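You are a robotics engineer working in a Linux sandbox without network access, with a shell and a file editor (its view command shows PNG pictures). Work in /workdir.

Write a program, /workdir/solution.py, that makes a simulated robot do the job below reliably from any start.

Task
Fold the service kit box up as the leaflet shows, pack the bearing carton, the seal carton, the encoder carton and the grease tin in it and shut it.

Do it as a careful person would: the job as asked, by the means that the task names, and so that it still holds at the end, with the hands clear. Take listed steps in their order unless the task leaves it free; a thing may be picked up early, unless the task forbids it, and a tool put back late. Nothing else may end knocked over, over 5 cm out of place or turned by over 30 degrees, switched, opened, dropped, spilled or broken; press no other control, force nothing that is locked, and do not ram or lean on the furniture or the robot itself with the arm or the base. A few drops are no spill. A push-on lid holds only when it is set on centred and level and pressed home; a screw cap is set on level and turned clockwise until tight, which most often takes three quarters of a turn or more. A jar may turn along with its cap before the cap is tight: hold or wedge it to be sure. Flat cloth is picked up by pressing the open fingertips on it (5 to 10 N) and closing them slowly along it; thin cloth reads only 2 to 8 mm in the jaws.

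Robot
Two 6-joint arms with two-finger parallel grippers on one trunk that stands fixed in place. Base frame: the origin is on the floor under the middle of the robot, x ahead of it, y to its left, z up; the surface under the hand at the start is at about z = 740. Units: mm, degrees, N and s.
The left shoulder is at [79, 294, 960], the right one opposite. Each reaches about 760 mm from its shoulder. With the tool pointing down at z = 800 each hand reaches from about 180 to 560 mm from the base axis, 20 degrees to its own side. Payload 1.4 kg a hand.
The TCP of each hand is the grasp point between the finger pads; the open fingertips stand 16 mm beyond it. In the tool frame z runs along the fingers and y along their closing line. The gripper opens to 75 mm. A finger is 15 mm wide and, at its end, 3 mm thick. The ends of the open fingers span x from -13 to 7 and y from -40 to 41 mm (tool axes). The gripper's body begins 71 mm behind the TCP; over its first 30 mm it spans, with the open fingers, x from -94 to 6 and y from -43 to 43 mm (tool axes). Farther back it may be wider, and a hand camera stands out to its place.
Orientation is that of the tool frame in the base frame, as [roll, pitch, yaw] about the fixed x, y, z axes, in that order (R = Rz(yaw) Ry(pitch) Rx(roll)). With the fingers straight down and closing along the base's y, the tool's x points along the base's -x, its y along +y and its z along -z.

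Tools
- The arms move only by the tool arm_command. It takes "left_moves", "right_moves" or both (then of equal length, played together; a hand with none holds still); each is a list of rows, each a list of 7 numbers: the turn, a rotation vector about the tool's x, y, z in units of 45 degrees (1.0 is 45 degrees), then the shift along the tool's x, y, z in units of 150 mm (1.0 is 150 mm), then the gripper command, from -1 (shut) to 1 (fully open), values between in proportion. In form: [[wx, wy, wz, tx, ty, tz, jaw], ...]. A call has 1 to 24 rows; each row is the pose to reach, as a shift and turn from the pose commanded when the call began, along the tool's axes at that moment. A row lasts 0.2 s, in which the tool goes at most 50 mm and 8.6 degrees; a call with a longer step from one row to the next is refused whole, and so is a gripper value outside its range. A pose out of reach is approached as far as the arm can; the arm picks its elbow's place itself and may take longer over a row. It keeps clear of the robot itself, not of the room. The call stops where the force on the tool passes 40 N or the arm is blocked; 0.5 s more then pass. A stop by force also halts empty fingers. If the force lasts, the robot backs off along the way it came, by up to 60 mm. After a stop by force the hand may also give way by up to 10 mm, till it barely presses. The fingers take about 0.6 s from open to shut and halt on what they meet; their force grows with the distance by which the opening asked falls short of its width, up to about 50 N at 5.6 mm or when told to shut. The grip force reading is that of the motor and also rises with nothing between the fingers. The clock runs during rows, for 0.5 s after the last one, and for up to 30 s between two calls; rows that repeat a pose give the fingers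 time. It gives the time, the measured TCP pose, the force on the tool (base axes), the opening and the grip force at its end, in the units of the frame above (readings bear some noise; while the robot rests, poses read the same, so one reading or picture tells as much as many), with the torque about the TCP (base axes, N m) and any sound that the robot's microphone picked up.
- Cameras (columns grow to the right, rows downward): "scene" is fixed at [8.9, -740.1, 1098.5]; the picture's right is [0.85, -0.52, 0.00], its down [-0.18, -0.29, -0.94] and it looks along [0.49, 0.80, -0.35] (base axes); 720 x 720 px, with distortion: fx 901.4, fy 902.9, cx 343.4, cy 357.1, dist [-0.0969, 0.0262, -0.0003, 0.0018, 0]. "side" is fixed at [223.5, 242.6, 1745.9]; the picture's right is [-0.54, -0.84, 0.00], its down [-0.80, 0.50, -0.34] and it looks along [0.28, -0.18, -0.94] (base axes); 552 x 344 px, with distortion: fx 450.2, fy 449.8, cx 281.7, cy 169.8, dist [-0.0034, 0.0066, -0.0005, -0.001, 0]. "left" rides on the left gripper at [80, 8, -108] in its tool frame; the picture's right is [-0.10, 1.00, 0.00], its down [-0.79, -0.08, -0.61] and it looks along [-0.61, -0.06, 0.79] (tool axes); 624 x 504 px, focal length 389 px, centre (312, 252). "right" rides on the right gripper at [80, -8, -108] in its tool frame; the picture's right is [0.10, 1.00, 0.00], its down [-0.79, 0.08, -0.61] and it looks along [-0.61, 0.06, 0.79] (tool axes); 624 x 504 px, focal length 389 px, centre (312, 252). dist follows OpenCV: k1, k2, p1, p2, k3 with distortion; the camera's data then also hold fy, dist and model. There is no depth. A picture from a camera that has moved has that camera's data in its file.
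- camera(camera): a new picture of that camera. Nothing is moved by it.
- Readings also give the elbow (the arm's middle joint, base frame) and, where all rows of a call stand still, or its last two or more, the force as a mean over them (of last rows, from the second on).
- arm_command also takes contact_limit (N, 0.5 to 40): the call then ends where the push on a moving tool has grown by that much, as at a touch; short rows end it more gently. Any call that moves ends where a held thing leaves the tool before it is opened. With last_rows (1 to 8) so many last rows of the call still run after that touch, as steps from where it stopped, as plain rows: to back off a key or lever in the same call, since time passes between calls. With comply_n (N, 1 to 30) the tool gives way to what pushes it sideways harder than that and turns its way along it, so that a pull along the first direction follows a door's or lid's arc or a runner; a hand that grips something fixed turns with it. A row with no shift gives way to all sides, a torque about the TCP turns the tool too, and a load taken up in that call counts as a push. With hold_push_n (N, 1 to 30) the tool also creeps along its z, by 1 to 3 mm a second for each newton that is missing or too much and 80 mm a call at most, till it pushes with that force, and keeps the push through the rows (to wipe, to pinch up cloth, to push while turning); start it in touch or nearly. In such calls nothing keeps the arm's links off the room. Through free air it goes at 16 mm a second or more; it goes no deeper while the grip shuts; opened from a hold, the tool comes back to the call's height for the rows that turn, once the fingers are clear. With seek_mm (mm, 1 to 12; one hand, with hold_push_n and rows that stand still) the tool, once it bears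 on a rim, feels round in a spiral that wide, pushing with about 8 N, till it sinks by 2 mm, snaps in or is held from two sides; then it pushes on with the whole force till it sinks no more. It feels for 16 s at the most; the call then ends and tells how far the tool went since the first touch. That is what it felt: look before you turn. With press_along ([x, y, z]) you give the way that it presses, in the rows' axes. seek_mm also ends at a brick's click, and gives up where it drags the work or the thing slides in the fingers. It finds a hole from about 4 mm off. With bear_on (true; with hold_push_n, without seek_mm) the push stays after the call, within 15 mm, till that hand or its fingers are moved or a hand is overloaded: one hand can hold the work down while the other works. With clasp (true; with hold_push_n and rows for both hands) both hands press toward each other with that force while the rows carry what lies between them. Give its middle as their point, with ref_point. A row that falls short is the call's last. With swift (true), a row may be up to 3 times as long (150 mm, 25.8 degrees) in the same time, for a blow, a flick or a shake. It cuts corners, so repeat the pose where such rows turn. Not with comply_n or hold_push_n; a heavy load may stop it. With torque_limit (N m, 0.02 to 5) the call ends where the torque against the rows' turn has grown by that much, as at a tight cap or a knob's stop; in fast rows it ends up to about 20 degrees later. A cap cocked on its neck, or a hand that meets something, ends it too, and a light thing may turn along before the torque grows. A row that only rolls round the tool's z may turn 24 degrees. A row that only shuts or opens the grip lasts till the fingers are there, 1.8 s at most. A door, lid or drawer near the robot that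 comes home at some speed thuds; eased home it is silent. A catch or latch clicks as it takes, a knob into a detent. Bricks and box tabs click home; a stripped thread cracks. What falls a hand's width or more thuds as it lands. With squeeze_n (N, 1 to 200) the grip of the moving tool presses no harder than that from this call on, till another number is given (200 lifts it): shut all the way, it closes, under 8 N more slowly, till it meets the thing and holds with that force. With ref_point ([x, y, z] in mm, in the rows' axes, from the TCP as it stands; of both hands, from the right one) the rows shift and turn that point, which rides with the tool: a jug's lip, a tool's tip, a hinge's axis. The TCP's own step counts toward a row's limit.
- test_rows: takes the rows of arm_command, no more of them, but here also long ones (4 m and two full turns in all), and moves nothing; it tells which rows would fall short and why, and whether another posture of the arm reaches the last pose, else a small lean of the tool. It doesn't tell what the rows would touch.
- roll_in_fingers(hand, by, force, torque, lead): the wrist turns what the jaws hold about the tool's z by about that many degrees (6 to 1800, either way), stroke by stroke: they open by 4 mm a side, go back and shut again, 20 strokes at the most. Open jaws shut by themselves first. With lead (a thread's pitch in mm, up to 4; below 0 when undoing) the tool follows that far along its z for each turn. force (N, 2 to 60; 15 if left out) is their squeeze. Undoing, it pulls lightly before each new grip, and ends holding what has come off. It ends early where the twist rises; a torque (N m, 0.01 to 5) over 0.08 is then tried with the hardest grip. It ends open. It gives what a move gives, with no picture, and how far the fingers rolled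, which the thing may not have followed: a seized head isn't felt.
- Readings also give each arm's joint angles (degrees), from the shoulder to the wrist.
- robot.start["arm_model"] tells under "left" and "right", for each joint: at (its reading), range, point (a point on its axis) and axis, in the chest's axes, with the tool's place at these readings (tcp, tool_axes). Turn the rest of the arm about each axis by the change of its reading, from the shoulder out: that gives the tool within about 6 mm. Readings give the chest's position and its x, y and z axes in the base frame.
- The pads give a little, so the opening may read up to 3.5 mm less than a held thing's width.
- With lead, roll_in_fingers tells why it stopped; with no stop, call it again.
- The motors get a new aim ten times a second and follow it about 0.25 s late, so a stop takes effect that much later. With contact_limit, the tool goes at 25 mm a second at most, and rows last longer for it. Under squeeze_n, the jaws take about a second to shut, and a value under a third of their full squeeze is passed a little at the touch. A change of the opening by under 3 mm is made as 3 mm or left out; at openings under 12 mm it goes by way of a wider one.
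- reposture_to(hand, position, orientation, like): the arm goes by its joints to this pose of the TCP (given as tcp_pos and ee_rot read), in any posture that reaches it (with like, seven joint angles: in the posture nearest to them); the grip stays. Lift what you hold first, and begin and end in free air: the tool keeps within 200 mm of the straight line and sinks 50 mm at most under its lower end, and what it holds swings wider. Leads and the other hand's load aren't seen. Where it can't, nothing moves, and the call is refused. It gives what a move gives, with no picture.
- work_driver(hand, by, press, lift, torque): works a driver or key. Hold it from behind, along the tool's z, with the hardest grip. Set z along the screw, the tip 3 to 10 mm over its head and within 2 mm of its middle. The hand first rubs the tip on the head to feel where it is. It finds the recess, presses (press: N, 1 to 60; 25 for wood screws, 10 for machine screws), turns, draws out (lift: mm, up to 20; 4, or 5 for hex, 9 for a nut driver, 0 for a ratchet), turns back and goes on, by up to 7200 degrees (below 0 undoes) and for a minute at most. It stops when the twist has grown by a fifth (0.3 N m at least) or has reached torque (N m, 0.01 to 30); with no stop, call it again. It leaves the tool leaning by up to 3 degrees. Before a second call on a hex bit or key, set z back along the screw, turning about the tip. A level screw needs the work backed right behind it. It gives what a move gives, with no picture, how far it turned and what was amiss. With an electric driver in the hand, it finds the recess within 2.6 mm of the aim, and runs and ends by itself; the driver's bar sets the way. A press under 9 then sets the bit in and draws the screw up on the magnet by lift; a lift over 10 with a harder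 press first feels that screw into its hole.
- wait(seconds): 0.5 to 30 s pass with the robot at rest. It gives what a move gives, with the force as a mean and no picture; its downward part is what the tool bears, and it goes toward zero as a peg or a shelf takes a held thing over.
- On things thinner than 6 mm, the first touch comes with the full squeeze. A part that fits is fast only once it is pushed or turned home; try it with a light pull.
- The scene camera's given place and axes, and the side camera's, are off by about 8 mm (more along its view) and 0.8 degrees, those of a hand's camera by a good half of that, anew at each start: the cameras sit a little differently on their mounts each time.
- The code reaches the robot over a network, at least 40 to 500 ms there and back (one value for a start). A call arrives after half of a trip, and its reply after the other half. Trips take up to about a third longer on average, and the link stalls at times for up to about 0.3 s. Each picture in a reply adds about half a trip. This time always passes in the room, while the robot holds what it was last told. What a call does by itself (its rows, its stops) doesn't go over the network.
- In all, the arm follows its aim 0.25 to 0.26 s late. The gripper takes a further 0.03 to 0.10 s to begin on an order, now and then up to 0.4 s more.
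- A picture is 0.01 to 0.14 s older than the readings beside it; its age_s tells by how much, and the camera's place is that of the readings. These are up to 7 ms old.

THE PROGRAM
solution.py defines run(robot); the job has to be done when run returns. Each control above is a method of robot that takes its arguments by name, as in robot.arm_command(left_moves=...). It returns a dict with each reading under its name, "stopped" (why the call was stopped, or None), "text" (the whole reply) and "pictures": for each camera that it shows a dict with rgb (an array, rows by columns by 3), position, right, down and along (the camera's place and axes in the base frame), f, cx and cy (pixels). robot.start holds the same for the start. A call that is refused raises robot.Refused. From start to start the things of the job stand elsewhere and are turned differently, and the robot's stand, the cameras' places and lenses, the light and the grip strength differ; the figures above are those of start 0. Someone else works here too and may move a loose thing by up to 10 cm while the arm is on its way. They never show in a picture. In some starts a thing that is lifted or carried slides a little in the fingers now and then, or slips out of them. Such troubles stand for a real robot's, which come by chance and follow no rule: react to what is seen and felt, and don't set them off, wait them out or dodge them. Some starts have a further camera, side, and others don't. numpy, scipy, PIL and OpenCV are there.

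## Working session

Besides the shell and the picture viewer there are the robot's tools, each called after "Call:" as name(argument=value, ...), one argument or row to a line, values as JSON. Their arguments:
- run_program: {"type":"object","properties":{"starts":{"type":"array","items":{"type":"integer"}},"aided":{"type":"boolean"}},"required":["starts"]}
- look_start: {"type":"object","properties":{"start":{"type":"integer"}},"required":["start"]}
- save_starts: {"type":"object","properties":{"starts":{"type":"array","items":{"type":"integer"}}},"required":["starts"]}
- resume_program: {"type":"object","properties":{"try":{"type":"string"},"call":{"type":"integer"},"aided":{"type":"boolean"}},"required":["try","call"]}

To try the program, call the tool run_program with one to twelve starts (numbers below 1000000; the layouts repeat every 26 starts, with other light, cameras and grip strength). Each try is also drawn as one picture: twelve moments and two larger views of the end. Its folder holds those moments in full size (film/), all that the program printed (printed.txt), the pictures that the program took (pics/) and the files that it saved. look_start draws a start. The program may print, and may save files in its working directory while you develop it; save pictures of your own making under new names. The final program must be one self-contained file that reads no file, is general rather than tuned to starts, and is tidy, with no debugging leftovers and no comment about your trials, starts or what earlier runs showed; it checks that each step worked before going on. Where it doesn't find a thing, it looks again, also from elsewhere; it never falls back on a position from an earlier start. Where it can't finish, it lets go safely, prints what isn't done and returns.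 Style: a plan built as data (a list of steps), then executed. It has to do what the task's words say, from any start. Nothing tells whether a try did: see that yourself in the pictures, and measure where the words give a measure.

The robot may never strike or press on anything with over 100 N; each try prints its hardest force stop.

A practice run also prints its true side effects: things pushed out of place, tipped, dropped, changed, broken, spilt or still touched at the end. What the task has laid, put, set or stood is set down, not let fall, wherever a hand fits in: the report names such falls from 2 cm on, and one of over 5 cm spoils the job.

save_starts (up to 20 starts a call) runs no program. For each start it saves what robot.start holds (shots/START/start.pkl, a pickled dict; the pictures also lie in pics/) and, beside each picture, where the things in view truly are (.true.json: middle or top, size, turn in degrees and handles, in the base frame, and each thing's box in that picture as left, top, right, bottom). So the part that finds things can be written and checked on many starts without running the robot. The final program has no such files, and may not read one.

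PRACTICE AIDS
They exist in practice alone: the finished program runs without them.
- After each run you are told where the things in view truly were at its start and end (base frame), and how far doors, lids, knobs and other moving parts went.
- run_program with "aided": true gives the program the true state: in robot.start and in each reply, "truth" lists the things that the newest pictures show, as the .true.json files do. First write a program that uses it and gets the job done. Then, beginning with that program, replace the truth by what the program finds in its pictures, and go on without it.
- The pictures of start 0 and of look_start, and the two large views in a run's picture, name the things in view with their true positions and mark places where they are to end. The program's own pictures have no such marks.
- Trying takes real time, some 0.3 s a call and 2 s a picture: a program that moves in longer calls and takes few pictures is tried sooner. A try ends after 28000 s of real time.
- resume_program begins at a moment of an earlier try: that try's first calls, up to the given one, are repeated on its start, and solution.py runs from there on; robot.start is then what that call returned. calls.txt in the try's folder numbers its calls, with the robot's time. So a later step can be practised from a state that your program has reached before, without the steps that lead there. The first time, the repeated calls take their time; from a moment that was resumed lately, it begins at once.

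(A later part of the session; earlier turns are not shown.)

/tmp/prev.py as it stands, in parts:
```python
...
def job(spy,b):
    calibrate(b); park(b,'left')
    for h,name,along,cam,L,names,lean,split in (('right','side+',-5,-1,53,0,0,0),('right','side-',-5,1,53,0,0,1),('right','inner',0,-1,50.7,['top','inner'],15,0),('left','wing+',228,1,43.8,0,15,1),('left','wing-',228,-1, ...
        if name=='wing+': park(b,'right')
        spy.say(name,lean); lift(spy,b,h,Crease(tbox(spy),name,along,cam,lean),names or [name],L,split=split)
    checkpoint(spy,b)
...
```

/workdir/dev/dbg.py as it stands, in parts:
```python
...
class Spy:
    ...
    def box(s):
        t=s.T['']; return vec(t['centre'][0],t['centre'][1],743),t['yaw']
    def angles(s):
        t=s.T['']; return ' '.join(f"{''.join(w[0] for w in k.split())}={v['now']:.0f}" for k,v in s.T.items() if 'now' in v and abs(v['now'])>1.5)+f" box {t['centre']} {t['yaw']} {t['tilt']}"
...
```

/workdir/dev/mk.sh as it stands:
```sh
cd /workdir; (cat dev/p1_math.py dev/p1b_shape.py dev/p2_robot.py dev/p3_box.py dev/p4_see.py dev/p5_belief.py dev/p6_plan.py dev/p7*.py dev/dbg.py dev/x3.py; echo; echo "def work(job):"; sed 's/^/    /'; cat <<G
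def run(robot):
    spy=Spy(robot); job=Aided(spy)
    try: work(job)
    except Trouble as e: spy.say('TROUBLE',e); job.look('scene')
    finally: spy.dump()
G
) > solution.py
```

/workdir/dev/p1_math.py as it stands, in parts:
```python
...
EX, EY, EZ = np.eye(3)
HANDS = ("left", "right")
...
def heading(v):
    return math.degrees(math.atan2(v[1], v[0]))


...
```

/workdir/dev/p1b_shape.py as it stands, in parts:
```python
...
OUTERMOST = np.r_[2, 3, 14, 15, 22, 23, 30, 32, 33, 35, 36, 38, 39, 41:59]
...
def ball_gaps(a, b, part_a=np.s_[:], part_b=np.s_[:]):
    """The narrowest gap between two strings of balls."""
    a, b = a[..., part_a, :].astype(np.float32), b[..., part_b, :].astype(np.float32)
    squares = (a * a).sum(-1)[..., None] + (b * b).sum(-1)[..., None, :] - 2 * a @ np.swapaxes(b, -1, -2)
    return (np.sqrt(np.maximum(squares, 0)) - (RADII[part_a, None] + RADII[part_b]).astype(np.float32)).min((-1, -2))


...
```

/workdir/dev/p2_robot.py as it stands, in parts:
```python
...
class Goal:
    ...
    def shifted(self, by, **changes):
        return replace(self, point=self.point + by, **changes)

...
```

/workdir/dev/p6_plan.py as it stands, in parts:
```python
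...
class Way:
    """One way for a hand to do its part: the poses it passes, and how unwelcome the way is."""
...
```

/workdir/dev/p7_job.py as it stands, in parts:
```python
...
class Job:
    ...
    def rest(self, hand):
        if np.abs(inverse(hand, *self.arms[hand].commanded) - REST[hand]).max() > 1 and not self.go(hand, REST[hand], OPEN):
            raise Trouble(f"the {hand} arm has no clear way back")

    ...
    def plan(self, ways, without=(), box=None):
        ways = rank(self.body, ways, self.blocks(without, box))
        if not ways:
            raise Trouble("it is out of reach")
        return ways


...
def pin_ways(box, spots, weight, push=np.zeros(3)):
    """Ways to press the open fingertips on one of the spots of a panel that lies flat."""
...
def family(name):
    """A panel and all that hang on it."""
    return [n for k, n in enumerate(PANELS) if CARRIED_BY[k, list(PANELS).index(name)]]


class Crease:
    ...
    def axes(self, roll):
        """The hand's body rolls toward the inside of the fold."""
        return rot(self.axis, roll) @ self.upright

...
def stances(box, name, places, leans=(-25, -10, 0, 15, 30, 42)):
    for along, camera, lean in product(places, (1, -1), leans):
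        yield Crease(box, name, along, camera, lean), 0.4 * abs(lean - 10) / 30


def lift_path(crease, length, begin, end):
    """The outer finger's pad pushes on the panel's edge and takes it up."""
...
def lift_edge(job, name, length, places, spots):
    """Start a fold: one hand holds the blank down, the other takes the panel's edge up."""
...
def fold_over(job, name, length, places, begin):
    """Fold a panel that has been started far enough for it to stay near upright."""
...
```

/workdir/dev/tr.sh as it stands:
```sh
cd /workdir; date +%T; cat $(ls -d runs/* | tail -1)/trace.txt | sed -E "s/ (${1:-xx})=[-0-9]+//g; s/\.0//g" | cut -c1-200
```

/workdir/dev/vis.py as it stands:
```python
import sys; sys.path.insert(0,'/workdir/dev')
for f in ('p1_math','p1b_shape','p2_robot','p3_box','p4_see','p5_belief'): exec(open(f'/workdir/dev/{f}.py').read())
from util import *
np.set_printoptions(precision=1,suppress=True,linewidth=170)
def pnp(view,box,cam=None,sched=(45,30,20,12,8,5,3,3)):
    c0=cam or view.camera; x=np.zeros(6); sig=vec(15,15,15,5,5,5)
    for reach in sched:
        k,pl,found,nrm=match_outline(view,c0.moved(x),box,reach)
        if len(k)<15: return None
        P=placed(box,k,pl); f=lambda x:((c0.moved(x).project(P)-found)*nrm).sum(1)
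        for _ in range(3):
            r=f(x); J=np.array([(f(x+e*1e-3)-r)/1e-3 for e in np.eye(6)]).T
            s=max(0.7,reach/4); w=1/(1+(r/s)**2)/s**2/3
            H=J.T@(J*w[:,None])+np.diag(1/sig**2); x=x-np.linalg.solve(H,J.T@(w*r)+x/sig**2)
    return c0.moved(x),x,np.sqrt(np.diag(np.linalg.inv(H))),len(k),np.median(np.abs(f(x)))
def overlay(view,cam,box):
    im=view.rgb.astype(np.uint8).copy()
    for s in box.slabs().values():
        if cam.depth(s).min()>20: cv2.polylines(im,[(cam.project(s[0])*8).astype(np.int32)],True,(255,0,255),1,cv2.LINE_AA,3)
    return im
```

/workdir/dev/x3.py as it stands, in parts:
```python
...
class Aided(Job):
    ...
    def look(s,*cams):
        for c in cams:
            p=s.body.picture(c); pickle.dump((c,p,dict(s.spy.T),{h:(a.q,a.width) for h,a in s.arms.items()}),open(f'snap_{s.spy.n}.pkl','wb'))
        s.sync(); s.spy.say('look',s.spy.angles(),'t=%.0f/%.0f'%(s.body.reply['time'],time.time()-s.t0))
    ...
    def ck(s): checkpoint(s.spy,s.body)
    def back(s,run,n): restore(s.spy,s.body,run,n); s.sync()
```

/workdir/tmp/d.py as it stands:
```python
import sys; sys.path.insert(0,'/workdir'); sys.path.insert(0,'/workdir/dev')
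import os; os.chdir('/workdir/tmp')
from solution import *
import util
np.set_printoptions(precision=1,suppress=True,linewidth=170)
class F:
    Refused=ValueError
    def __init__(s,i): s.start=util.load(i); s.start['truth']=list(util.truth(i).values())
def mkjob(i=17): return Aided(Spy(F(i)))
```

Call:
resume_program(
  try="031_start17",
  call=63,
  aided=true,
)

```text
start 17: the program ran to its end; ended at 165 s after 16 calls; force stops 0; side effects: none; picture: runs/045_start17/film.png
truly, at the start (base frame, mm): service kit box middle [391.0, -77.0, 741.0], turned 0.0 degrees; bearing carton middle [302.0, -438.0, 748.0], turned 109.0 degrees; service kit box inside top [391.0, -75.0, 743.0], turned 0.0 degrees; seal carton middle [438.0, -441.0, 748.0], turned -105.0 degrees; encoder carton middle [551.0, 367.0, 749.0], turned 67.0 degrees; grease tin middle [265.0, 311.0, 749.0], turned 45.0 degrees; service kit box left back ear middle [273.0, 31.0, 741.0], turned to 0.0 degrees (shut 90.0, open 0.0); service kit box left lid wing middle [284.0, 138.0, 741.0], turned to 0.0 degrees (shut 90.0, open 0.0); service kit box back wall middle [391.0, 31.0, 741.0], turned to -0.0 degrees (shut 90.0, open 0.0); service kit box left side middle [272.0, -76.0, 741.0], turned to 0.0 degrees (shut 90.0, open 0.0); service kit box lid middle [391.0, 134.0, 741.0], turned to 0.0 degrees (shut 90.0, open 0.0); service kit box left front ear middle [272.0, -184.0, 741.0], turned to -0.0 degrees (shut 90.0, open 0.0); service kit box front wall middle [390.0, -185.0, 741.0], turned to -0.0 degrees (shut 90.0, open 0.0); service kit box wall top middle [390.0, -215.0, 741.0], turned to -0.0 degrees (shut 90.0, open 0.0); service kit box inner wall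 middle [390.0, -244.0, 741.0], turned to -0.0 degrees (shut 90.0, open 0.0); service kit box lid flap middle [391.0, 233.0, 741.0], turned to 0.0 degrees (shut 90.0, open 0.0)
truly, at the end (base frame, mm): service kit box middle [393.0, -79.0, 742.0], turned 2.0 degrees; bearing carton middle [302.0, -438.0, 748.0], turned 109.0 degrees; service kit box inside top [393.0, -77.0, 743.0], turned 2.0 degrees; seal carton middle [438.0, -441.0, 748.0], turned -105.0 degrees; encoder carton middle [551.0, 367.0, 749.0], turned 67.0 degrees; grease tin middle [265.0, 311.0, 749.0], turned 45.0 degrees; service kit box right front ear middle [464.0, -159.0, 773.0], turned to 80.7 degrees (shut 90.0, open 0.0); service kit box lid middle [386.0, 133.0, 741.0], turned to 0.0 degrees (shut 90.0, open 0.0); service kit box back wall middle [389.0, 30.0, 742.0], turned to -0.1 degrees (shut 90.0, open 0.0); service kit box front wall middle [397.0, -187.0, 742.0], turned to 0.8 degrees (shut 90.0, open 0.0); service kit box left back ear middle [291.0, 26.0, 767.0], turned to -1.1 degrees (shut 90.0, open 0.0); service kit box right side middle [490.0, -75.0, 768.0], turned to 77.9 degrees (shut 90.0, open 0.0); service kit box wall top middle [398.0, -217.0, 742.0], turned to 1.2 degrees (shut 90.0, open 0.0); service kit box right back ear middle [486.0, 32.0, 767.0], turned to -0.2 degrees (shut 90.0, open 0.0); service kit box left lid wing middle [278.0, 132.0, 742.0], turned to 0.1 degrees (shut 90.0, open 0.0); service kit box inner wall middle [399.0, -246.0, 743.0], turned to 0.3 degrees (shut 90.0, open 0.0)
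truly, parts that move: service kit box left back ear turns from 90 (shut) to 0 (open) degrees: 0 at the start, -1.1 to 0 on the way, -1.1 at the end; service kit box left lid wing turns from 90 (shut) to 0 (open) degrees: 0 at the start, 0 to 0.1 on the way, 0.1 at the end; service kit box back wall turns from 90 (shut) to 0 (open) degrees: -0 at the start, -3.5 to 0.3 on the way, -0.1 at the end; service kit box left side turns from 90 (shut) to 0 (open) degrees: 0 at the start, 0 to 76.1 on the way, 76.1 at the end; service kit box lid turns from 90 (shut) to 0 (open) degrees: 0 at the start, -0.1 to 2.9 on the way, 0 at the end; service kit box left front ear turns from 90 (shut) to 0 (open) degrees: -0 at the start, -1.1 to -0 on the way, -1.1 at the end; service kit box front wall turns from 90 (shut) to 0 (open) degrees: -0 at the start, -1.2 to 1 on the way, 0.8 at the end; service kit box wall top turns from 90 (shut) to 0 (open) degrees: -0 at the start, -0 to 1.2 on the way, 1.2 at the end
```

```bash
cd /workdir; bash dev/tr.sh
```

```text
03:36:39
63 twist front ear+ right ((119, 40, 1, 15), 16, np.float64(-0.2)) 1 0.2 (0, 160)
67 look ls=76 rs=78 box [392, -78, 742] 2 0 t=138/4
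72 pinched 2.2 ls=76 rs=78 box [393, -78, 742] 2 0
75 twisted 2.6 [-0. -1. -1.] bw=-4 ls=76 l=3 rs=92 rfe=160 box [393, -78, 743] 2 1
78 look ls=76 rs=78 rfe=81 box [393, -79, 742] 2 0 t=163/18
79 CHECKPOINT 79
```

```bash
cd /workdir; cat > tmp/body.txt <<'E'
job.back('044',206)
for s,m in ((1,'+'),(-1,'-')):
    lift_edge(job,'wing'+m,43.8,(205,228,250),[(-s*u,v) for u in (-10,15,45) for v in (170,200,230,260)])
    fold_over(job,'wing'+m,43.8,(205,228,250),job.box.angles['wing'+m])
job.ck()
lift_edge(job,'flap',44.4,(-30,0,30),[(u,v) for u in (-20,0,20) for v in (120,160,200)])
job.ck()
fold_over(job,'flap',44.4,(-30,0,30),job.box.angles['flap'])
job.rest('left'); job.rest('right'); job.look('scene')
job.ck()
E
bash dev/mk.sh < tmp/body.txt; python3 dev/fake.py 17 044 206
```

```text
206 TROUBLE the two hands do not both get there
 1 s
```

```bash
cd /workdir; cat > tmp/e.py <<'E'
from d import *
job=mkjob(); job.back('044',206); box=job.box
name='wing+'; length=43.8; s=1
ways=[]
for (crease, cost), hand in product(stances(box, name, (205,228,250)), HANDS):
    path = lift_path(crease, length, 0, 45)
    ways.append(Way(hand, [path[0].shifted(50 * EZ), path[0], path[1], path[-1], lift_path(crease, length, 15, 80)[-1]], cost, crease))
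W=job.plan(ways,family(name))
for w in W[:12]: print(w.hand,w.detail.stance,round(w.cost,1))
spots=[(-s*u,v) for u in (-10,15,45,70) for v in (110,140,170,200,230,260)]
P=job.plan(pin_ways(box, spots, 21, -16 * crease.out))
for w in [p for p in P if p.hand=='right'][:25]: print(w.hand,w.detail,round(w.cost,1),round(heading(w.goals[0].axes[:,0])),w.goals[0].axes[:,2].round(2))
print(len(P))
E
python3 tmp/e.py 2>&1 | tail -50 || true; cd tmp && python3 e.py | tail -5
```

```text
left (250, -1, -10) 0.9
left (228, -1, -10) 0.9
left (205, -1, 0) 1.1
left (228, -1, 0) 1.1
left (205, -1, -10) 1.2
left (250, -1, 0) 1.2
left (250, -1, -25) 2.0
left (250, 1, -25) 2.3
left (205, -1, 15) 2.5
left (228, -1, 15) 2.6
left (228, 1, -25) 2.7
left (250, -1, 15) 2.7
right (-70, 140) 0.1 -72 [-0.1  0.3 -0.9]
right (-70, 140) 0.2 -72 [ 0.  0. -1.]
right (-45, 140) 0.2 -72 [-0.1  0.3 -0.9]
right (-70, 140) 0.2 -48 [ 0.  0. -1.]
right (-70, 110) 0.2 -72 [ 0.  0. -1.]
right (-70, 170) 0.2 -48 [-0.2  0.2 -0.9]
right (-45, 110) 0.2 -96 [ 0.  0. -1.]
right (-70, 140) 0.2 -96 [ 0.   0.3 -0.9]
right (-70, 140) 0.2 -96 [ 0.  0. -1.]
right (-45, 110) 0.2 -96 [ 0.   0.3 -0.9]
right (-70, 170) 0.2 -72 [-0.1  0.3 -0.9]
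right (-45, 140) 0.2 -96 [ 0.   0.3 -0.9]
right (-70, 170) 0.2 -96 [ 0.   0.3 -0.9]
right (-45, 140) 0.2 -48 [ 0.  0. -1.]
right (-45, 140) 0.2 -72 [ 0.  0. -1.]
right (-45, 170) 0.2 -48 [-0.2  0.2 -0.9]
right (-70, 170) 0.2 -120 [ 0.1  0.3 -0.9]
right (-70, 140) 0.2 -48 [-0.2  0.2 -0.9]
right (-70, 170) 0.2 -48 [ 0.  0. -1.]
right (-45, 170) 0.2 -72 [-0.1  0.3 -0.9]
right (-15, 140) 0.2 -72 [-0.1  0.3 -0.9]
right (-70, 200) 0.3 -48 [-0.2  0.2 -0.9]
right (-70, 170) 0.3 -24 [ 0.  0. -1.]
right (-45, 170) 0.3 -96 [ 0.   0.3 -0.9]
right (-70, 170) 0.3 -72 [ 0.  0. -1.]
400
right (-70, 200) 0.3 -48 [-0.2  0.2 -0.9]
right (-70, 170) 0.3 -24 [ 0.  0. -1.]
right (-45, 170) 0.3 -96 [ 0.   0.3 -0.9]
right (-70, 170) 0.3 -72 [ 0.  0. -1.]
400
```

```bash
cd /workdir; cat > tmp/body.txt <<'E'
job.back('044',206)
for s,m in ((1,'+'),(-1,'-')):
    lift_edge(job,'wing'+m,43.8,(205,228,250),[(-s*u,v) for u in (15,45,70,100) for v in (180,205,230,255)])
    fold_over(job,'wing'+m,43.8,(205,228,250),job.box.angles['wing'+m])
job.ck()
lift_edge(job,'flap',44.4,(-30,0,30),[(u,v) for u in (-20,0,20) for v in (150,175,200)])
job.ck()
fold_over(job,'flap',44.4,(-30,0,30),job.box.angles['flap'])
job.rest('left'); job.rest('right'); job.look('scene')
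job.ck()
E
bash dev/mk.sh < tmp/body.txt; python3 dev/fake.py 17 044 206
```

```text
206 TROUBLE the two hands do not both get there
 2 s
```

```bash
cd /workdir; cat > tmp/e.py <<'E'
from d import *
job=mkjob(); job.back('044',206); box=job.box
name='wing+'; length=43.8; s=1
ways=[]
for (crease, cost), hand in product(stances(box, name, (205,228,250)), HANDS):
    path = lift_path(crease, length, 0, 45)
    ways.append(Way(hand, [path[0].shifted(50 * EZ), path[0], path[1], path[-1], lift_path(crease, length, 15, 80)[-1]], cost, crease))
W=job.plan(ways,family(name))[:30]
spots=[(-s*u,v) for u in (15,45,70,100) for v in (140,180,205,230,255)]
P=job.plan(pin_ways(box, spots, 21, -16 * crease.out))
P=[p for p in P if p.hand=='right']; print(len(P))
theirs=np.array([p.balls for p in P])
out=[]
for w in W:
    if w.hand!='left': continue
    g=np.min([ball_gaps(own, theirs, OUTERMOST, OUTERMOST) for own in w.balls], (0, 2))
    for k in np.argsort(-g)[:3]: out.append((round(g[k]),w.detail.stance,round(w.cost,1),P[k].detail,round(P[k].cost,1),round(heading(P[k].goals[0].axes[:,0])),P[k].goals[0].axes[:,2].round(2).tolist()))
for o in sorted(out,reverse=True)[:30]: print(o)
E
cd tmp && python3 e.py
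```

```text
89
(31, (250, 1, -25), np.float64(2.3), (-100, 140), np.float64(0.3), -48, [-0.35, 0.39, -0.85])
(22, (250, 1, -25), np.float64(2.3), (-70, 140), np.float64(0.4), -72, [-0.16, 0.5, -0.85])
(15, (250, 1, -25), np.float64(2.3), (-100, 140), np.float64(0.2), -96, [0.03, 0.31, -0.95])
(12, (228, 1, -25), np.float64(2.7), (-100, 140), np.float64(0.3), -48, [-0.35, 0.39, -0.85])
(9, (250, -1, 15), np.float64(2.7), (-100, 140), np.float64(0.3), -48, [-0.35, 0.39, -0.85])
(9, (228, 1, -10), np.float64(3.5), (-100, 140), np.float64(0.4), -48, [0.0, 0.0, -1.0])
(7, (228, 1, -25), np.float64(2.7), (-70, 140), np.float64(0.4), -72, [-0.16, 0.5, -0.85])
(6, (250, 1, 0), np.float64(3.4), (-100, 140), np.float64(0.4), -48, [0.0, 0.0, -1.0])
(6, (250, 1, -10), np.float64(3.1), (-70, 140), np.float64(0.4), -72, [-0.16, 0.5, -0.85])
(5, (228, 1, -25), np.float64(2.7), (-100, 140), np.float64(0.4), -48, [0.0, 0.0, -1.0])
(3, (250, 1, -10), np.float64(3.1), (-100, 140), np.float64(0.3), -48, [-0.35, 0.39, -0.85])
(3, (228, 1, 0), np.float64(4.0), (-100, 140), np.float64(0.4), -48, [0.0, 0.0, -1.0])
(1, (250, 1, 15), np.float64(4.7), (-100, 140), np.float64(0.4), -48, [0.0, 0.0, -1.0])
(1, (250, 1, -10), np.float64(3.1), (-100, 140), np.float64(0.4), -48, [0.0, 0.0, -1.0])
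(1, (205, 1, -25), np.float64(3.2), (-70, 140), np.float64(0.4), -72, [-0.16, 0.5, -0.85])
(0, (205, 1, -25), np.float64(3.2), (-100, 140), np.float64(0.4), -48, [0.0, 0.0, -1.0])
(-1, (250, 1, 15), np.float64(4.7), (-100, 140), np.float64(0.2), -96, [0.03, 0.31, -0.95])
(-1, (205, -1, -10), np.float64(1.2), (-100, 140), np.float64(0.4), -48, [0.0, 0.0, -1.0])
(-2, (228, 1, -10), np.float64(3.5), (-70, 140), np.float64(0.4), -72, [-0.16, 0.5, -0.85])
(-4, (250, 1, 15), np.float64(4.7), (-100, 180), np.float64(0.3), -120, [0.15, 0.27, -0.95])
(-4, (250, 1, 0), np.float64(3.4), (-70, 140), np.float64(0.4), -72, [-0.16, 0.5, -0.85])
(-4, (205, -1, 0), np.float64(1.1), (-100, 140), np.float64(0.4), -48, [0.0, 0.0, -1.0])
(-5, (250, -1, 0), np.float64(1.2), (-100, 140), np.float64(0.3), -48, [-0.35, 0.39, -0.85])
(-5, (228, 1, 0), np.float64(4.0), (-100, 180), np.float64(0.3), -120, [0.15, 0.27, -0.95])
(-5, (205, 1, 0), np.float64(5.1), (-100, 140), np.float64(0.4), -48, [0.0, 0.0, -1.0])
(-5, (205, 1, 0), np.float64(5.1), (-100, 140), np.float64(0.2), -96, [0.03, 0.31, -0.95])
(-5, (205, 1, -10), np.float64(4.3), (-100, 180), np.float64(0.3), -120, [0.15, 0.27, -0.95])
(-6, (250, -1, 15), np.float64(2.7), (-100, 140), np.float64(0.2), -96, [0.03, 0.31, -0.95])
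(-6, (250, -1, 0), np.float64(1.2), (-100, 140), np.float64(0.4), -48, [0.0, 0.0, -1.0])
(-7, (250, -1, -25), np.float64(2.0), (-100, 140), np.float64(0.4), -48, [0.0, 0.0, -1.0])
```

```bash
cd /workdir; for r in 003 005 007 009 011 013 015 017; do d=$(ls -d runs/${r}_*|head -1); echo "== $d"; (cat $d/trace.txt 2>/dev/null || cat $d/printed.txt) | cut -c1-130 | head -14; done
```

```text
== runs/003_start0
time: 1.1
left_tcp_pos: [378.3, 191.8, 951.7]
left_ee_rot: [179.9, 0.2, 180.0]
left_ft_force: [0.6, 0.0, 1.0]
left_wrist_torque: [0.0, 0.01, -0.01]
left_grip_width: 74.9
left_finger_force: 0.1
left_joint angles: [16.7, 23.5, 0.0, 82.5, 73.8, 90.2, 16.7]
left_elbow: [179.8, 264.0, 1202.0]
right_tcp_pos: [358.3, -169.7, 891.8]
right_ee_rot: [179.5, 0.2, 179.7]
right_ft_force: [0.8, 0.4, 2.6]
right_wrist_torque: [-0.04, 0.05, 0.0]
right_grip_width: 74.9
== runs/005_start25
   stopped: stopped in row 3 (left hand): the force on the tool changed by as much as was asked; the commanded pose now lies on th
2 touch left [456.8  29.4 779.8] err [0. 0. 0.] [0. 0. 0.] F [1.1, -1.6, -0.4]  w 0.0 q [32.5, 50.2, 0.0, 78.7, 34.9, 78.3, -25.6]
3 press left [459.7  22.7 765.2] err [  2.9  -6.7 -14.6] [-0.3  0.1  0. ] F [-4.8, 2.1, 1.7] [-5.87, 4.52, 2.17] w 0.0 q [32.9, 52
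   stopped: stopped in row 7 (right hand): the force on the tool changed by as much as was asked; the commanded pose now lies on t
5 touch right [292.3 -56.6 759.5] err [0. 0. 0.] [0. 0. 0.] F [0.2, 2.2, 0.8]  w 0.0 q [58.6, 32.4, 0.0, 121.8, 14.8, 107.1, -32.8
8 push right [297.4 -58.9 759.1] err [-13.6  -0.9   1.6] [-0.2  2.7  0.7] F [-6.2, -1.0, 4.5]  w 0.0 q [56.7, 33.0, 0.0, 120.0, 17
10   [([458.0, -29.0, 741.0], 0.0, 0)]
11 arc10 right [302.2 -62.9 761.9] err [-9.6 -4.9 -6.1] [-0.7  2.6  0.1] F [-2.3, -0.7, -0.1]  w 0.0 q [55.8, 32.7, 0.0, 119.5, 18
11   [([461.0, -31.0, 741.0], 1.0, 0)]
12 arc20 right [309.2 -58.9 771.4] err [-4.8 -0.9 -4.9] [0.1 1.3 0.2] F [-0.7, -1.0, -1.5]  w 0.0 q [55.4, 31.6, 0.0, 118.8, 18.6,
12   [([461.0, -31.0, 741.0], 1.0, 0)]
13 arc35 right [317.2 -58.5 783.7] err [-2.7 -0.5 -3.9] [0.1 1.  0.3] F [-2.0, -1.1, 0.1]  w 0.0 q [54.6, 30.3, 0.0, 117.2, 21.1, 
13   [([461.0, -31.0, 741.0], 1.0, 0)]
14 arc50 right [325.4 -58.3 793.3] err [-3.1 -0.3 -3.8] [-0.   0.8  0.2] F [0.1, 2.3, -3.5]  w 0.0 q [53.6, 29.6, 0.0, 115.5, 23.1
== runs/007_start17
2 land left [386.9 -13.9 763.6] err [ 5.3 -7.  22.2] [-1.5 -1.1 -0. ] F [-3.7, 2.6, 10.9] [-2.83, 2.39, 10.3] w 0.0 q [40.1, 40.9,
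   tip [389.6 -21.4 749.7]
3 hold left [381.8  -8.3 753.9] err [ 63.5 -70.8  72.2] [-15.3 -11.5  -0.6] F [-1.4, 0.6, 26.9] [-1.93, 0.44, 27.21] w 0.0 q [40.2
[384.37555023 -15.49434196 739.84268928]
V1
[ 3.93618222e+01 -8.32667268e-15 -1.06252978e+01]
6 land right [ 210.1 -139.2  853.3] err [ 18.4  -6.5 106.1] [  1.5   0.5 -17.1] F [1.2, 0.8, 1.6]  w 74.9 q [54.9, 2.1, 0.0, 132.8
   tip [ 247.5 -150.4  841.7]
edge [   1.3 -162.4  122.3] ([391.0, -77.0, 741.0], 0.0, 0)
   th 3 tip [ 53.  -49.  125.9] F [-1.99, -0.8, -0.94] angle 0.1 ([391.0, -77.0, 741.0], 0.0, 0)
   th 6 tip [ 54.  -47.3 124.9] F [-1.54, -0.91, -1.19] angle 0.1 ([391.0, -77.0, 741.0], 0.0, 0)
   th 10 tip [ 53.  -46.8 123.4] F [-0.3, 0.53, 0.39] angle 0.1 ([391.0, -77.0, 741.0], 0.0, 0)
 released 0.1
== runs/009_start17
2 land left [389.1  -3.2 763.9] err [ 4.2 -6.3 22. ] [-1.5 -1.   0. ] F [-1.2, 0.8, 10.2] [-1.14, 1.24, 9.64] w 0.0 q [36.5, 43.4,
   tip [389.8 -11.1 750. ]
3 hold left [3.871e+02 6.000e-01 7.584e+02] err [ 45.  -56.8  65. ] [-13.3  -7.3  -0.1] F [0.5, -0.6, 23.2] [-0.23, -0.13, 23.89] 
[387.77107123  -7.08274765 744.38126069]
V1
[-3.49082830e+01  8.32667268e-15 -2.10632804e+01]
6 land right [ 267.2 -130.2  762.3] err [-0.   2.4  4.7] [ 0.3 -0.2 -0.3] F [0.0, -0.1, 5.7] [-0.06, -0.06, 7.09] w 74.9 q [49.1, 
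   tip [ 232.3 -129.9  741.3]
edge [ -44.1 -132.3    1.3] ([393.0, -77.0, 741.0], 1.0, 0)
== runs/011_start17
2 land left [388.8 -18.5 764. ] err [ 3.8 -6.8 22.6] [-1.6 -0.8 -0.1] F [-2.2, 1.3, 9.9] [-2.57, 2.11, 8.85] w 0.0 q [38.1, 44.9, 
   tip [389.5 -26.4 750.1]
6 land right [ 268.1 -130.6  762.5] err [0.9 2.  4.9] [ 0.3 -0.2 -0.1] F [-1.4, -0.2, 4.9] [-1.38, -0.57, 5.18] w 74.9 q [48.9, 23
   tip [ 233.2 -130.4  741.5]
edge [-44.   -2.4   0.9] ([393.0, -78.0, 741.0], 1.0, 0)
    15 tip [ 3.6  3.5 25. ] F [0.5, 0.4, -1.2] angle 0.1 ([396.0, -81.0, 741.0], 3.0, 0)
== runs/013_start17
   3 land tip [ 4.7 -3.5 -1.2] lean -0.6 w 74.9 0.0 F [-1.88, -1.29, 25.96] M [0.06, -0.92, 0.07] ANG 0.1 ([391.0, -77.0, 741.0], 
   stopped: stopped in row 6 (right hand): the force on the tool passed its limit at 40 N (the readings are from after the stop); 
   6 squeeze tip [ 2.2 -7.1  2.3] lean 2.1 w 58.2 0.0 F [2.78, 0.82, 24.48] M [0.0, -0.01, -0.01] ANG 0.1 ([387.0, -77.0, 741.0], 
   8 4 tip [-5.9 -6.  -0.5] lean -2.6 w 49.6 10.7 F [-0.77, -0.09, 23.84] M [-0.12, -0.87, 0.06] ANG 3.5 ([387.0, -77.0, 741.0], 0
   9 8 tip [-5.7 -6.2 -0.4] lean -6.1 w 49.6 9.6 F [-0.9, 0.24, 23.68] M [-0.08, -0.9, 0.0] ANG 7.0 ([387.0, -77.0, 741.0], 0.0, 0
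   10 12 tip [-5.6 -6.1  0.3] lean -10.4 w 49.6 9.6 F [-1.28, 0.29, 23.62] M [-0.09, -0.9, -0.08] ANG 11.2 ([387.0, -77.0, 741.0],
   11 18 tip [-5.2 -5.8  1.1] lean -16.4 w 49.6 9.5 F [-0.55, 1.12, 22.59] M [-0.11, -0.84, -0.01] ANG 16.8 ([387.0, -77.0, 741.0]
   12 25 tip [-9.3 -4.5  1.7] lean -22.8 w 33.6 0.1 F [1.44, 0.74, 21.49] M [0.02, -0.22, -0.04] ANG 1.0 ([385.0, -77.0, 742.0], 0
   15 open tip [-9.4 -5.2  1.4] lean -27.3 w 74.2 0.2 F [1.14, 2.48, 23.47] M [0.07, -0.75, 0.1] ANG 1.4 ([383.0, -77.0, 742.0], 0
== runs/015_start17
trial 10 26 16
   3 land tip [9.  2.6 0.7] lean 1.5 w 74.9 0.1 F [0.7, -0.6, 9.4] M [0.02, 0.3, -0.05] ANG 0.0 ([391.0, -77.0, 741.0], 0.0, 0)
   4 squeeze tip [3.2 2.3 0. ] lean 1.5 w 55.0 2.5 F [-0.6, 0.02, 7.87] M [-0.07, -0.24, 0.03] ANG 0.5 ([389.0, -77.0, 741.0], 0.0
   5 press tip [ 0.   1.1 -1.4] lean 1.1 w 55.0 3.3 F [1.1, -0.6, 24.1] M [-0.1, -0.38, 0.04] ANG 0.4 ([389.0, -77.0, 741.0], 0.0,
   6 S tip [-0.4  0.7 -1.6] lean 1.1 w 54.7 12.8 F [1.41, 0.93, 23.74] M [-0.08, -0.45, 0.05] ANG 0.4 ([389.0, -77.0, 741.0], 0.0,
   8 6 tip [ 1.4  1.6 -0.3] lean -3.0 w 54.4 12.0 F [-1.75, 0.95, 24.52] M [-0.02, -0.94, 0.06] ANG 4.9 ([389.0, -77.0, 741.0], 0.
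   9 12 tip [ 1.6  1.8 -0. ] lean -9.0 w 54.1 10.8 F [-2.13, 1.18, 23.95] M [-0.05, -0.9, -0.06] ANG 11.2 ([389.0, -77.0, 741.0], 
   10 18 tip [1.4 1.7 0.6] lean -15.3 w 53.8 9.6 F [-1.52, 0.96, 24.21] M [-0.01, -0.98, -0.03] ANG 17.7 ([389.0, -77.0, 741.0], 0
   11 24 tip [1.1 2.2 1.4] lean -21.2 w 52.8 10.9 F [-1.04, 2.04, 24.41] M [0.01, -0.84, -0.06] ANG 23.7 ([389.0, -77.0, 741.0], 0
   12 30 tip [-1.9  2.6  2.7] lean -28.0 w 48.6 15.4 F [0.07, 1.78, 23.42] M [0.0, -0.68, 0.03] ANG 29.2 ([390.0, -77.0, 741.0], 0
   13 36 tip [-1.1  2.   3.4] lean -33.9 w 48.6 16.0 F [-0.77, 2.62, 23.76] M [-0.03, -0.76, -0.02] ANG 35.0 ([390.0, -77.0, 741.0
   14 42 tip [-0.7  2.5  4. ] lean -40.2 w 48.6 15.6 F [-0.45, 2.13, 22.53] M [-0.02, -0.64, -0.06] ANG 41.1 ([390.0, -77.0, 741.0
   17 open tip [-2.   2.2  2.7] lean -41.0 w 73.6 0.0 F [5.61, 4.02, 22.02] M [0.08, -0.58, 0.01] ANG 13.4 ([390.0, -77.0, 742.0],
   18 upright tip [-4.6  0.3 -1.3] lean 0.7 w 74.9 0.1 F [1.49, 1.05, 24.79] M [-0.14, -0.16, 0.01] ANG 9.4 ([390.0, -77.0, 742.0]
== runs/017_start17
   3 land tip out -9.5 z 1.0 phi -1.6 w 74.9 0.1 F [1.5, 1.6, 9.3] ANG [0.0] ([391.0, -77.0, 741.0], 0.0, 0)
   4 squeeze tip out -4.3 z 0.0 phi -1.6 w 57.0 2.5 F [-0.29, 1.1, 7.59] ANG [0.0] ([388.0, -77.0, 741.0], 0.0, 0)
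   6 S tip out -2.5 z -0.1 phi -1.3 w 56.3 13.5 F [0.01, -0.27, 14.88] ANG [0.1] ([388.0, -77.0, 741.0], 0.0, 0)
   7 roll tip out -3.3 z 0.8 phi 10.2 w 56.0 9.6 F [-2.15, -0.56, 13.09] ANG [12.5] ([388.0, -77.0, 741.0], 0.0, 0)
   8 roll tip out 1.5 z 2.5 phi 21.8 w 39.0 0.0 F [0.24, 0.78, 12.57] ANG [2.9] ([388.0, -77.0, 741.0], -1.0, 0)
   9 roll tip out 9.8 z 4.7 phi 32.8 w 0.0 0.1 F [-1.35, -0.87, 10.85] ANG [2.9] ([382.0, -77.0, 741.0], -1.0, 0)
   10 roll tip out 7.3 z 5.0 phi 47.0 w 0.0 0.0 F [-3.41, 0.55, 12.34] ANG [2.9] ([382.0, -77.0, 741.0], -1.0, 0)
   11 waited tip out 7.3 z 5.0 phi 47.2 w 0.0 0.0 F [-1.06, 1.73, 11.69] ANG [2.9] ([382.0, -78.0, 741.0], -1.0, 0)
   13 back tip out 9.4 z -0.0 phi 2.7 w 45.1 0.1 F [0.23, 1.34, 14.06] ANG [1.3] ([382.0, -78.0, 742.0], -1.0, 0)
   14 squeeze tip out 21.6 z 0.2 phi 0.9 w 27.5 4.6 F [0.89, -0.32, 16.07] ANG [0.2] ([382.0, -78.0, 742.0], -2.0, 0)
   16 S tip out 44.7 z 0.5 phi 0.6 w 0.3 4.0 F [-0.12, 0.29, 16.33] ANG [0.2] ([383.0, -78.0, 742.0], -2.0, 0)
   17 roll tip out 44.3 z 1.4 phi 10.6 w 0.0 0.1 F [-1.39, -0.3, 13.65] ANG [0.2] ([383.0, -78.0, 742.0], -2.0, 0)
   18 roll tip out 43.8 z 2.7 phi 22.2 w 0.0 0.1 F [-1.34, 0.49, 13.2] ANG [0.2] ([383.0, -78.0, 742.0], -2.0, 0)
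   19 roll tip out 43.4 z 3.5 phi 33.3 w 0.0 0.0 F [-1.17, 0.48, 13.54] ANG [0.2] ([383.0, -78.0, 742.0], -2.0, 0)
```

View /workdir/tmp/lay.png

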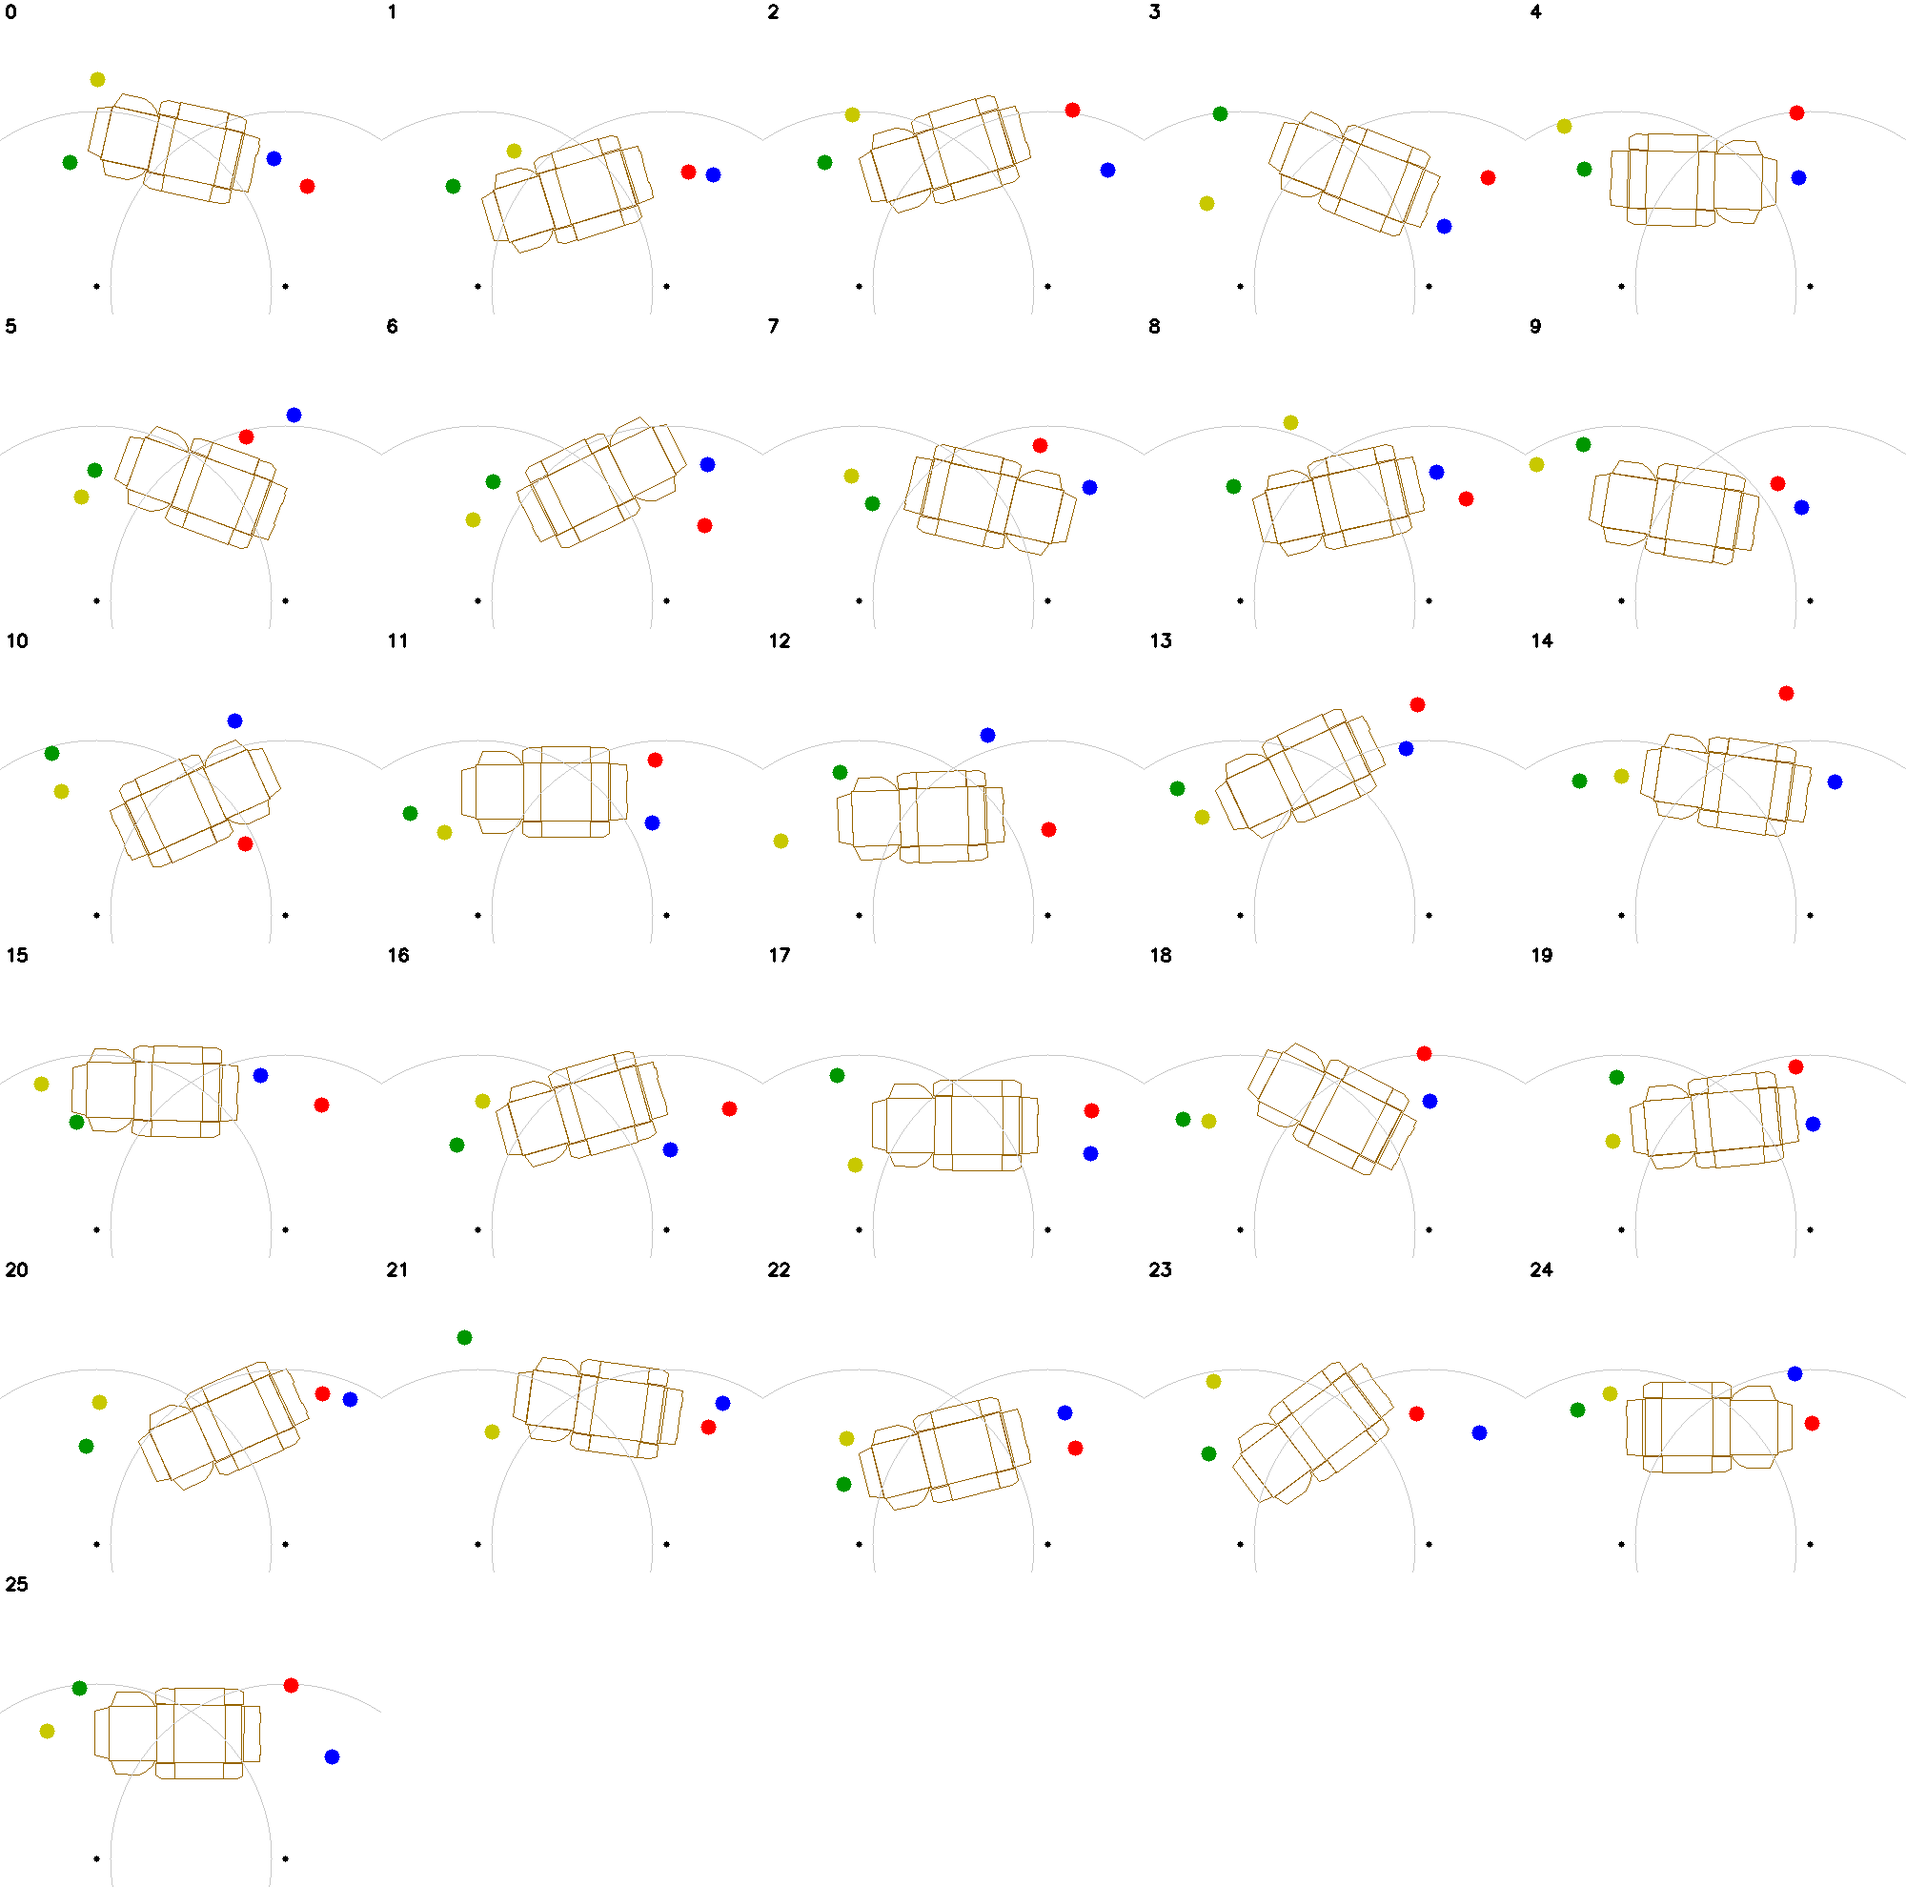

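```bash
cd /workdir; cat tmp/lay.py; cat dev/util.py
```

```text
exec(open('/workdir/dev/vis.py').read())
ims=[]
for i in range(26):
    T=truth(i); c,y=box_truth(i); box=Box(c[:2],np.degrees(y))
    im=np.full((330,400,3),255,np.uint8); s=0.33
    px=lambda p:(np.stack([200-np.asarray(p)[...,1]*s,320-np.asarray(p)[...,0]*s],-1)).astype(np.int32)
    for sl in box.slabs().values(): cv2.polylines(im,[px(sl[0])],True,(150,100,0),1)
    for h in HANDS: cv2.circle(im,tuple(px(ARM_BASE[h]).tolist()),int(560*s),(200,200,200),1); cv2.circle(im,tuple(px(ARM_BASE[h]).tolist()),3,(0,0,0),-1)
    col={'bearing':(0,0,255),'seal':(255,0,0),'encoder':(0,150,0),'grease':(200,200,0)}
    row=[]
    for n,t in T.items():
        k=n.split()[0]
        if k in col: cv2.circle(im,tuple(px(t['centre']).tolist()),8,col[k],-1); row.append((k[0],np.round(t['centre'][:2]).astype(int).tolist()))
        if 'leaflet' in n: cv2.circle(im,tuple(px(t['centre']).tolist()),5,(0,0,0),1); row.append(('L',np.round(t['centre'][:2]).astype(int).tolist()))
    cv2.putText(im,str(i),(5,18),0,0.6,(0,0,0),2); ims.append(im)
    print(i,c[:2].round(),round(np.degrees(y)),row)
ims+= [ims[0]*0+255]*4
save('lay',np.vstack([np.hstack(ims[k:k+5]) for k in range(0,30,5)]))
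import json,pickle,numpy as np,cv2
def load(i): return pickle.load(open(f'/workdir/shots/{i}/start.pkl','rb'))
def truth(i):
    T={}
    for c in ['scene','left','right','side']:
        try:
            for t in json.load(open(f'/workdir/shots/{i}/pics/000_{c}.true.json'))['things']: T[t['name']]=t
        except FileNotFoundError: pass
    return T
def box_truth(i):
    T=truth(i); b=T['service kit box']; c=np.array(b['centre'],float); y=np.radians(b['yaw'])
    if 'service kit box lid flap' in T and 'service kit box inner wall' in T:
        d=np.array(T['service kit box lid flap']['centre'])-np.array(T['service kit box inner wall']['centre']); y=np.arctan2(d[1],d[0])-np.pi/2
    return c,y
def proj(p,P):
    P=np.asarray(P,float); d=P-np.array(p['position'])
    z=d@np.array(p['along']); x=d@np.array(p['right'])/z; y=d@np.array(p['down'])/z
    if 'dist' in p:
        k1,k2,p1,p2,k3=p['dist']; r2=x*x+y*y; s=1+k1*r2+k2*r2**2+k3*r2**3
        x,y=x*s+2*p1*x*y+p2*(r2+2*x*x), y*s+p1*(r2+2*y*y)+2*p2*x*y
    return np.stack([p['f']*x+p['cx'],p.get('fy',p['f'])*y+p['cy']],-1)
def loadpic(path):
    p=json.load(open(path.replace('.png','.json'))); p['rgb']=cv2.imread(path)[:,:,::-1].copy()
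    for k in ('position','right','down','along'): p[k]=np.array(p[k])
    return p
def save(name,rgb): cv2.imwrite('/workdir/tmp/'+name+'.png',np.ascontiguousarray(rgb[:,:,::-1]) if rgb.ndim==3 else rgb)
```

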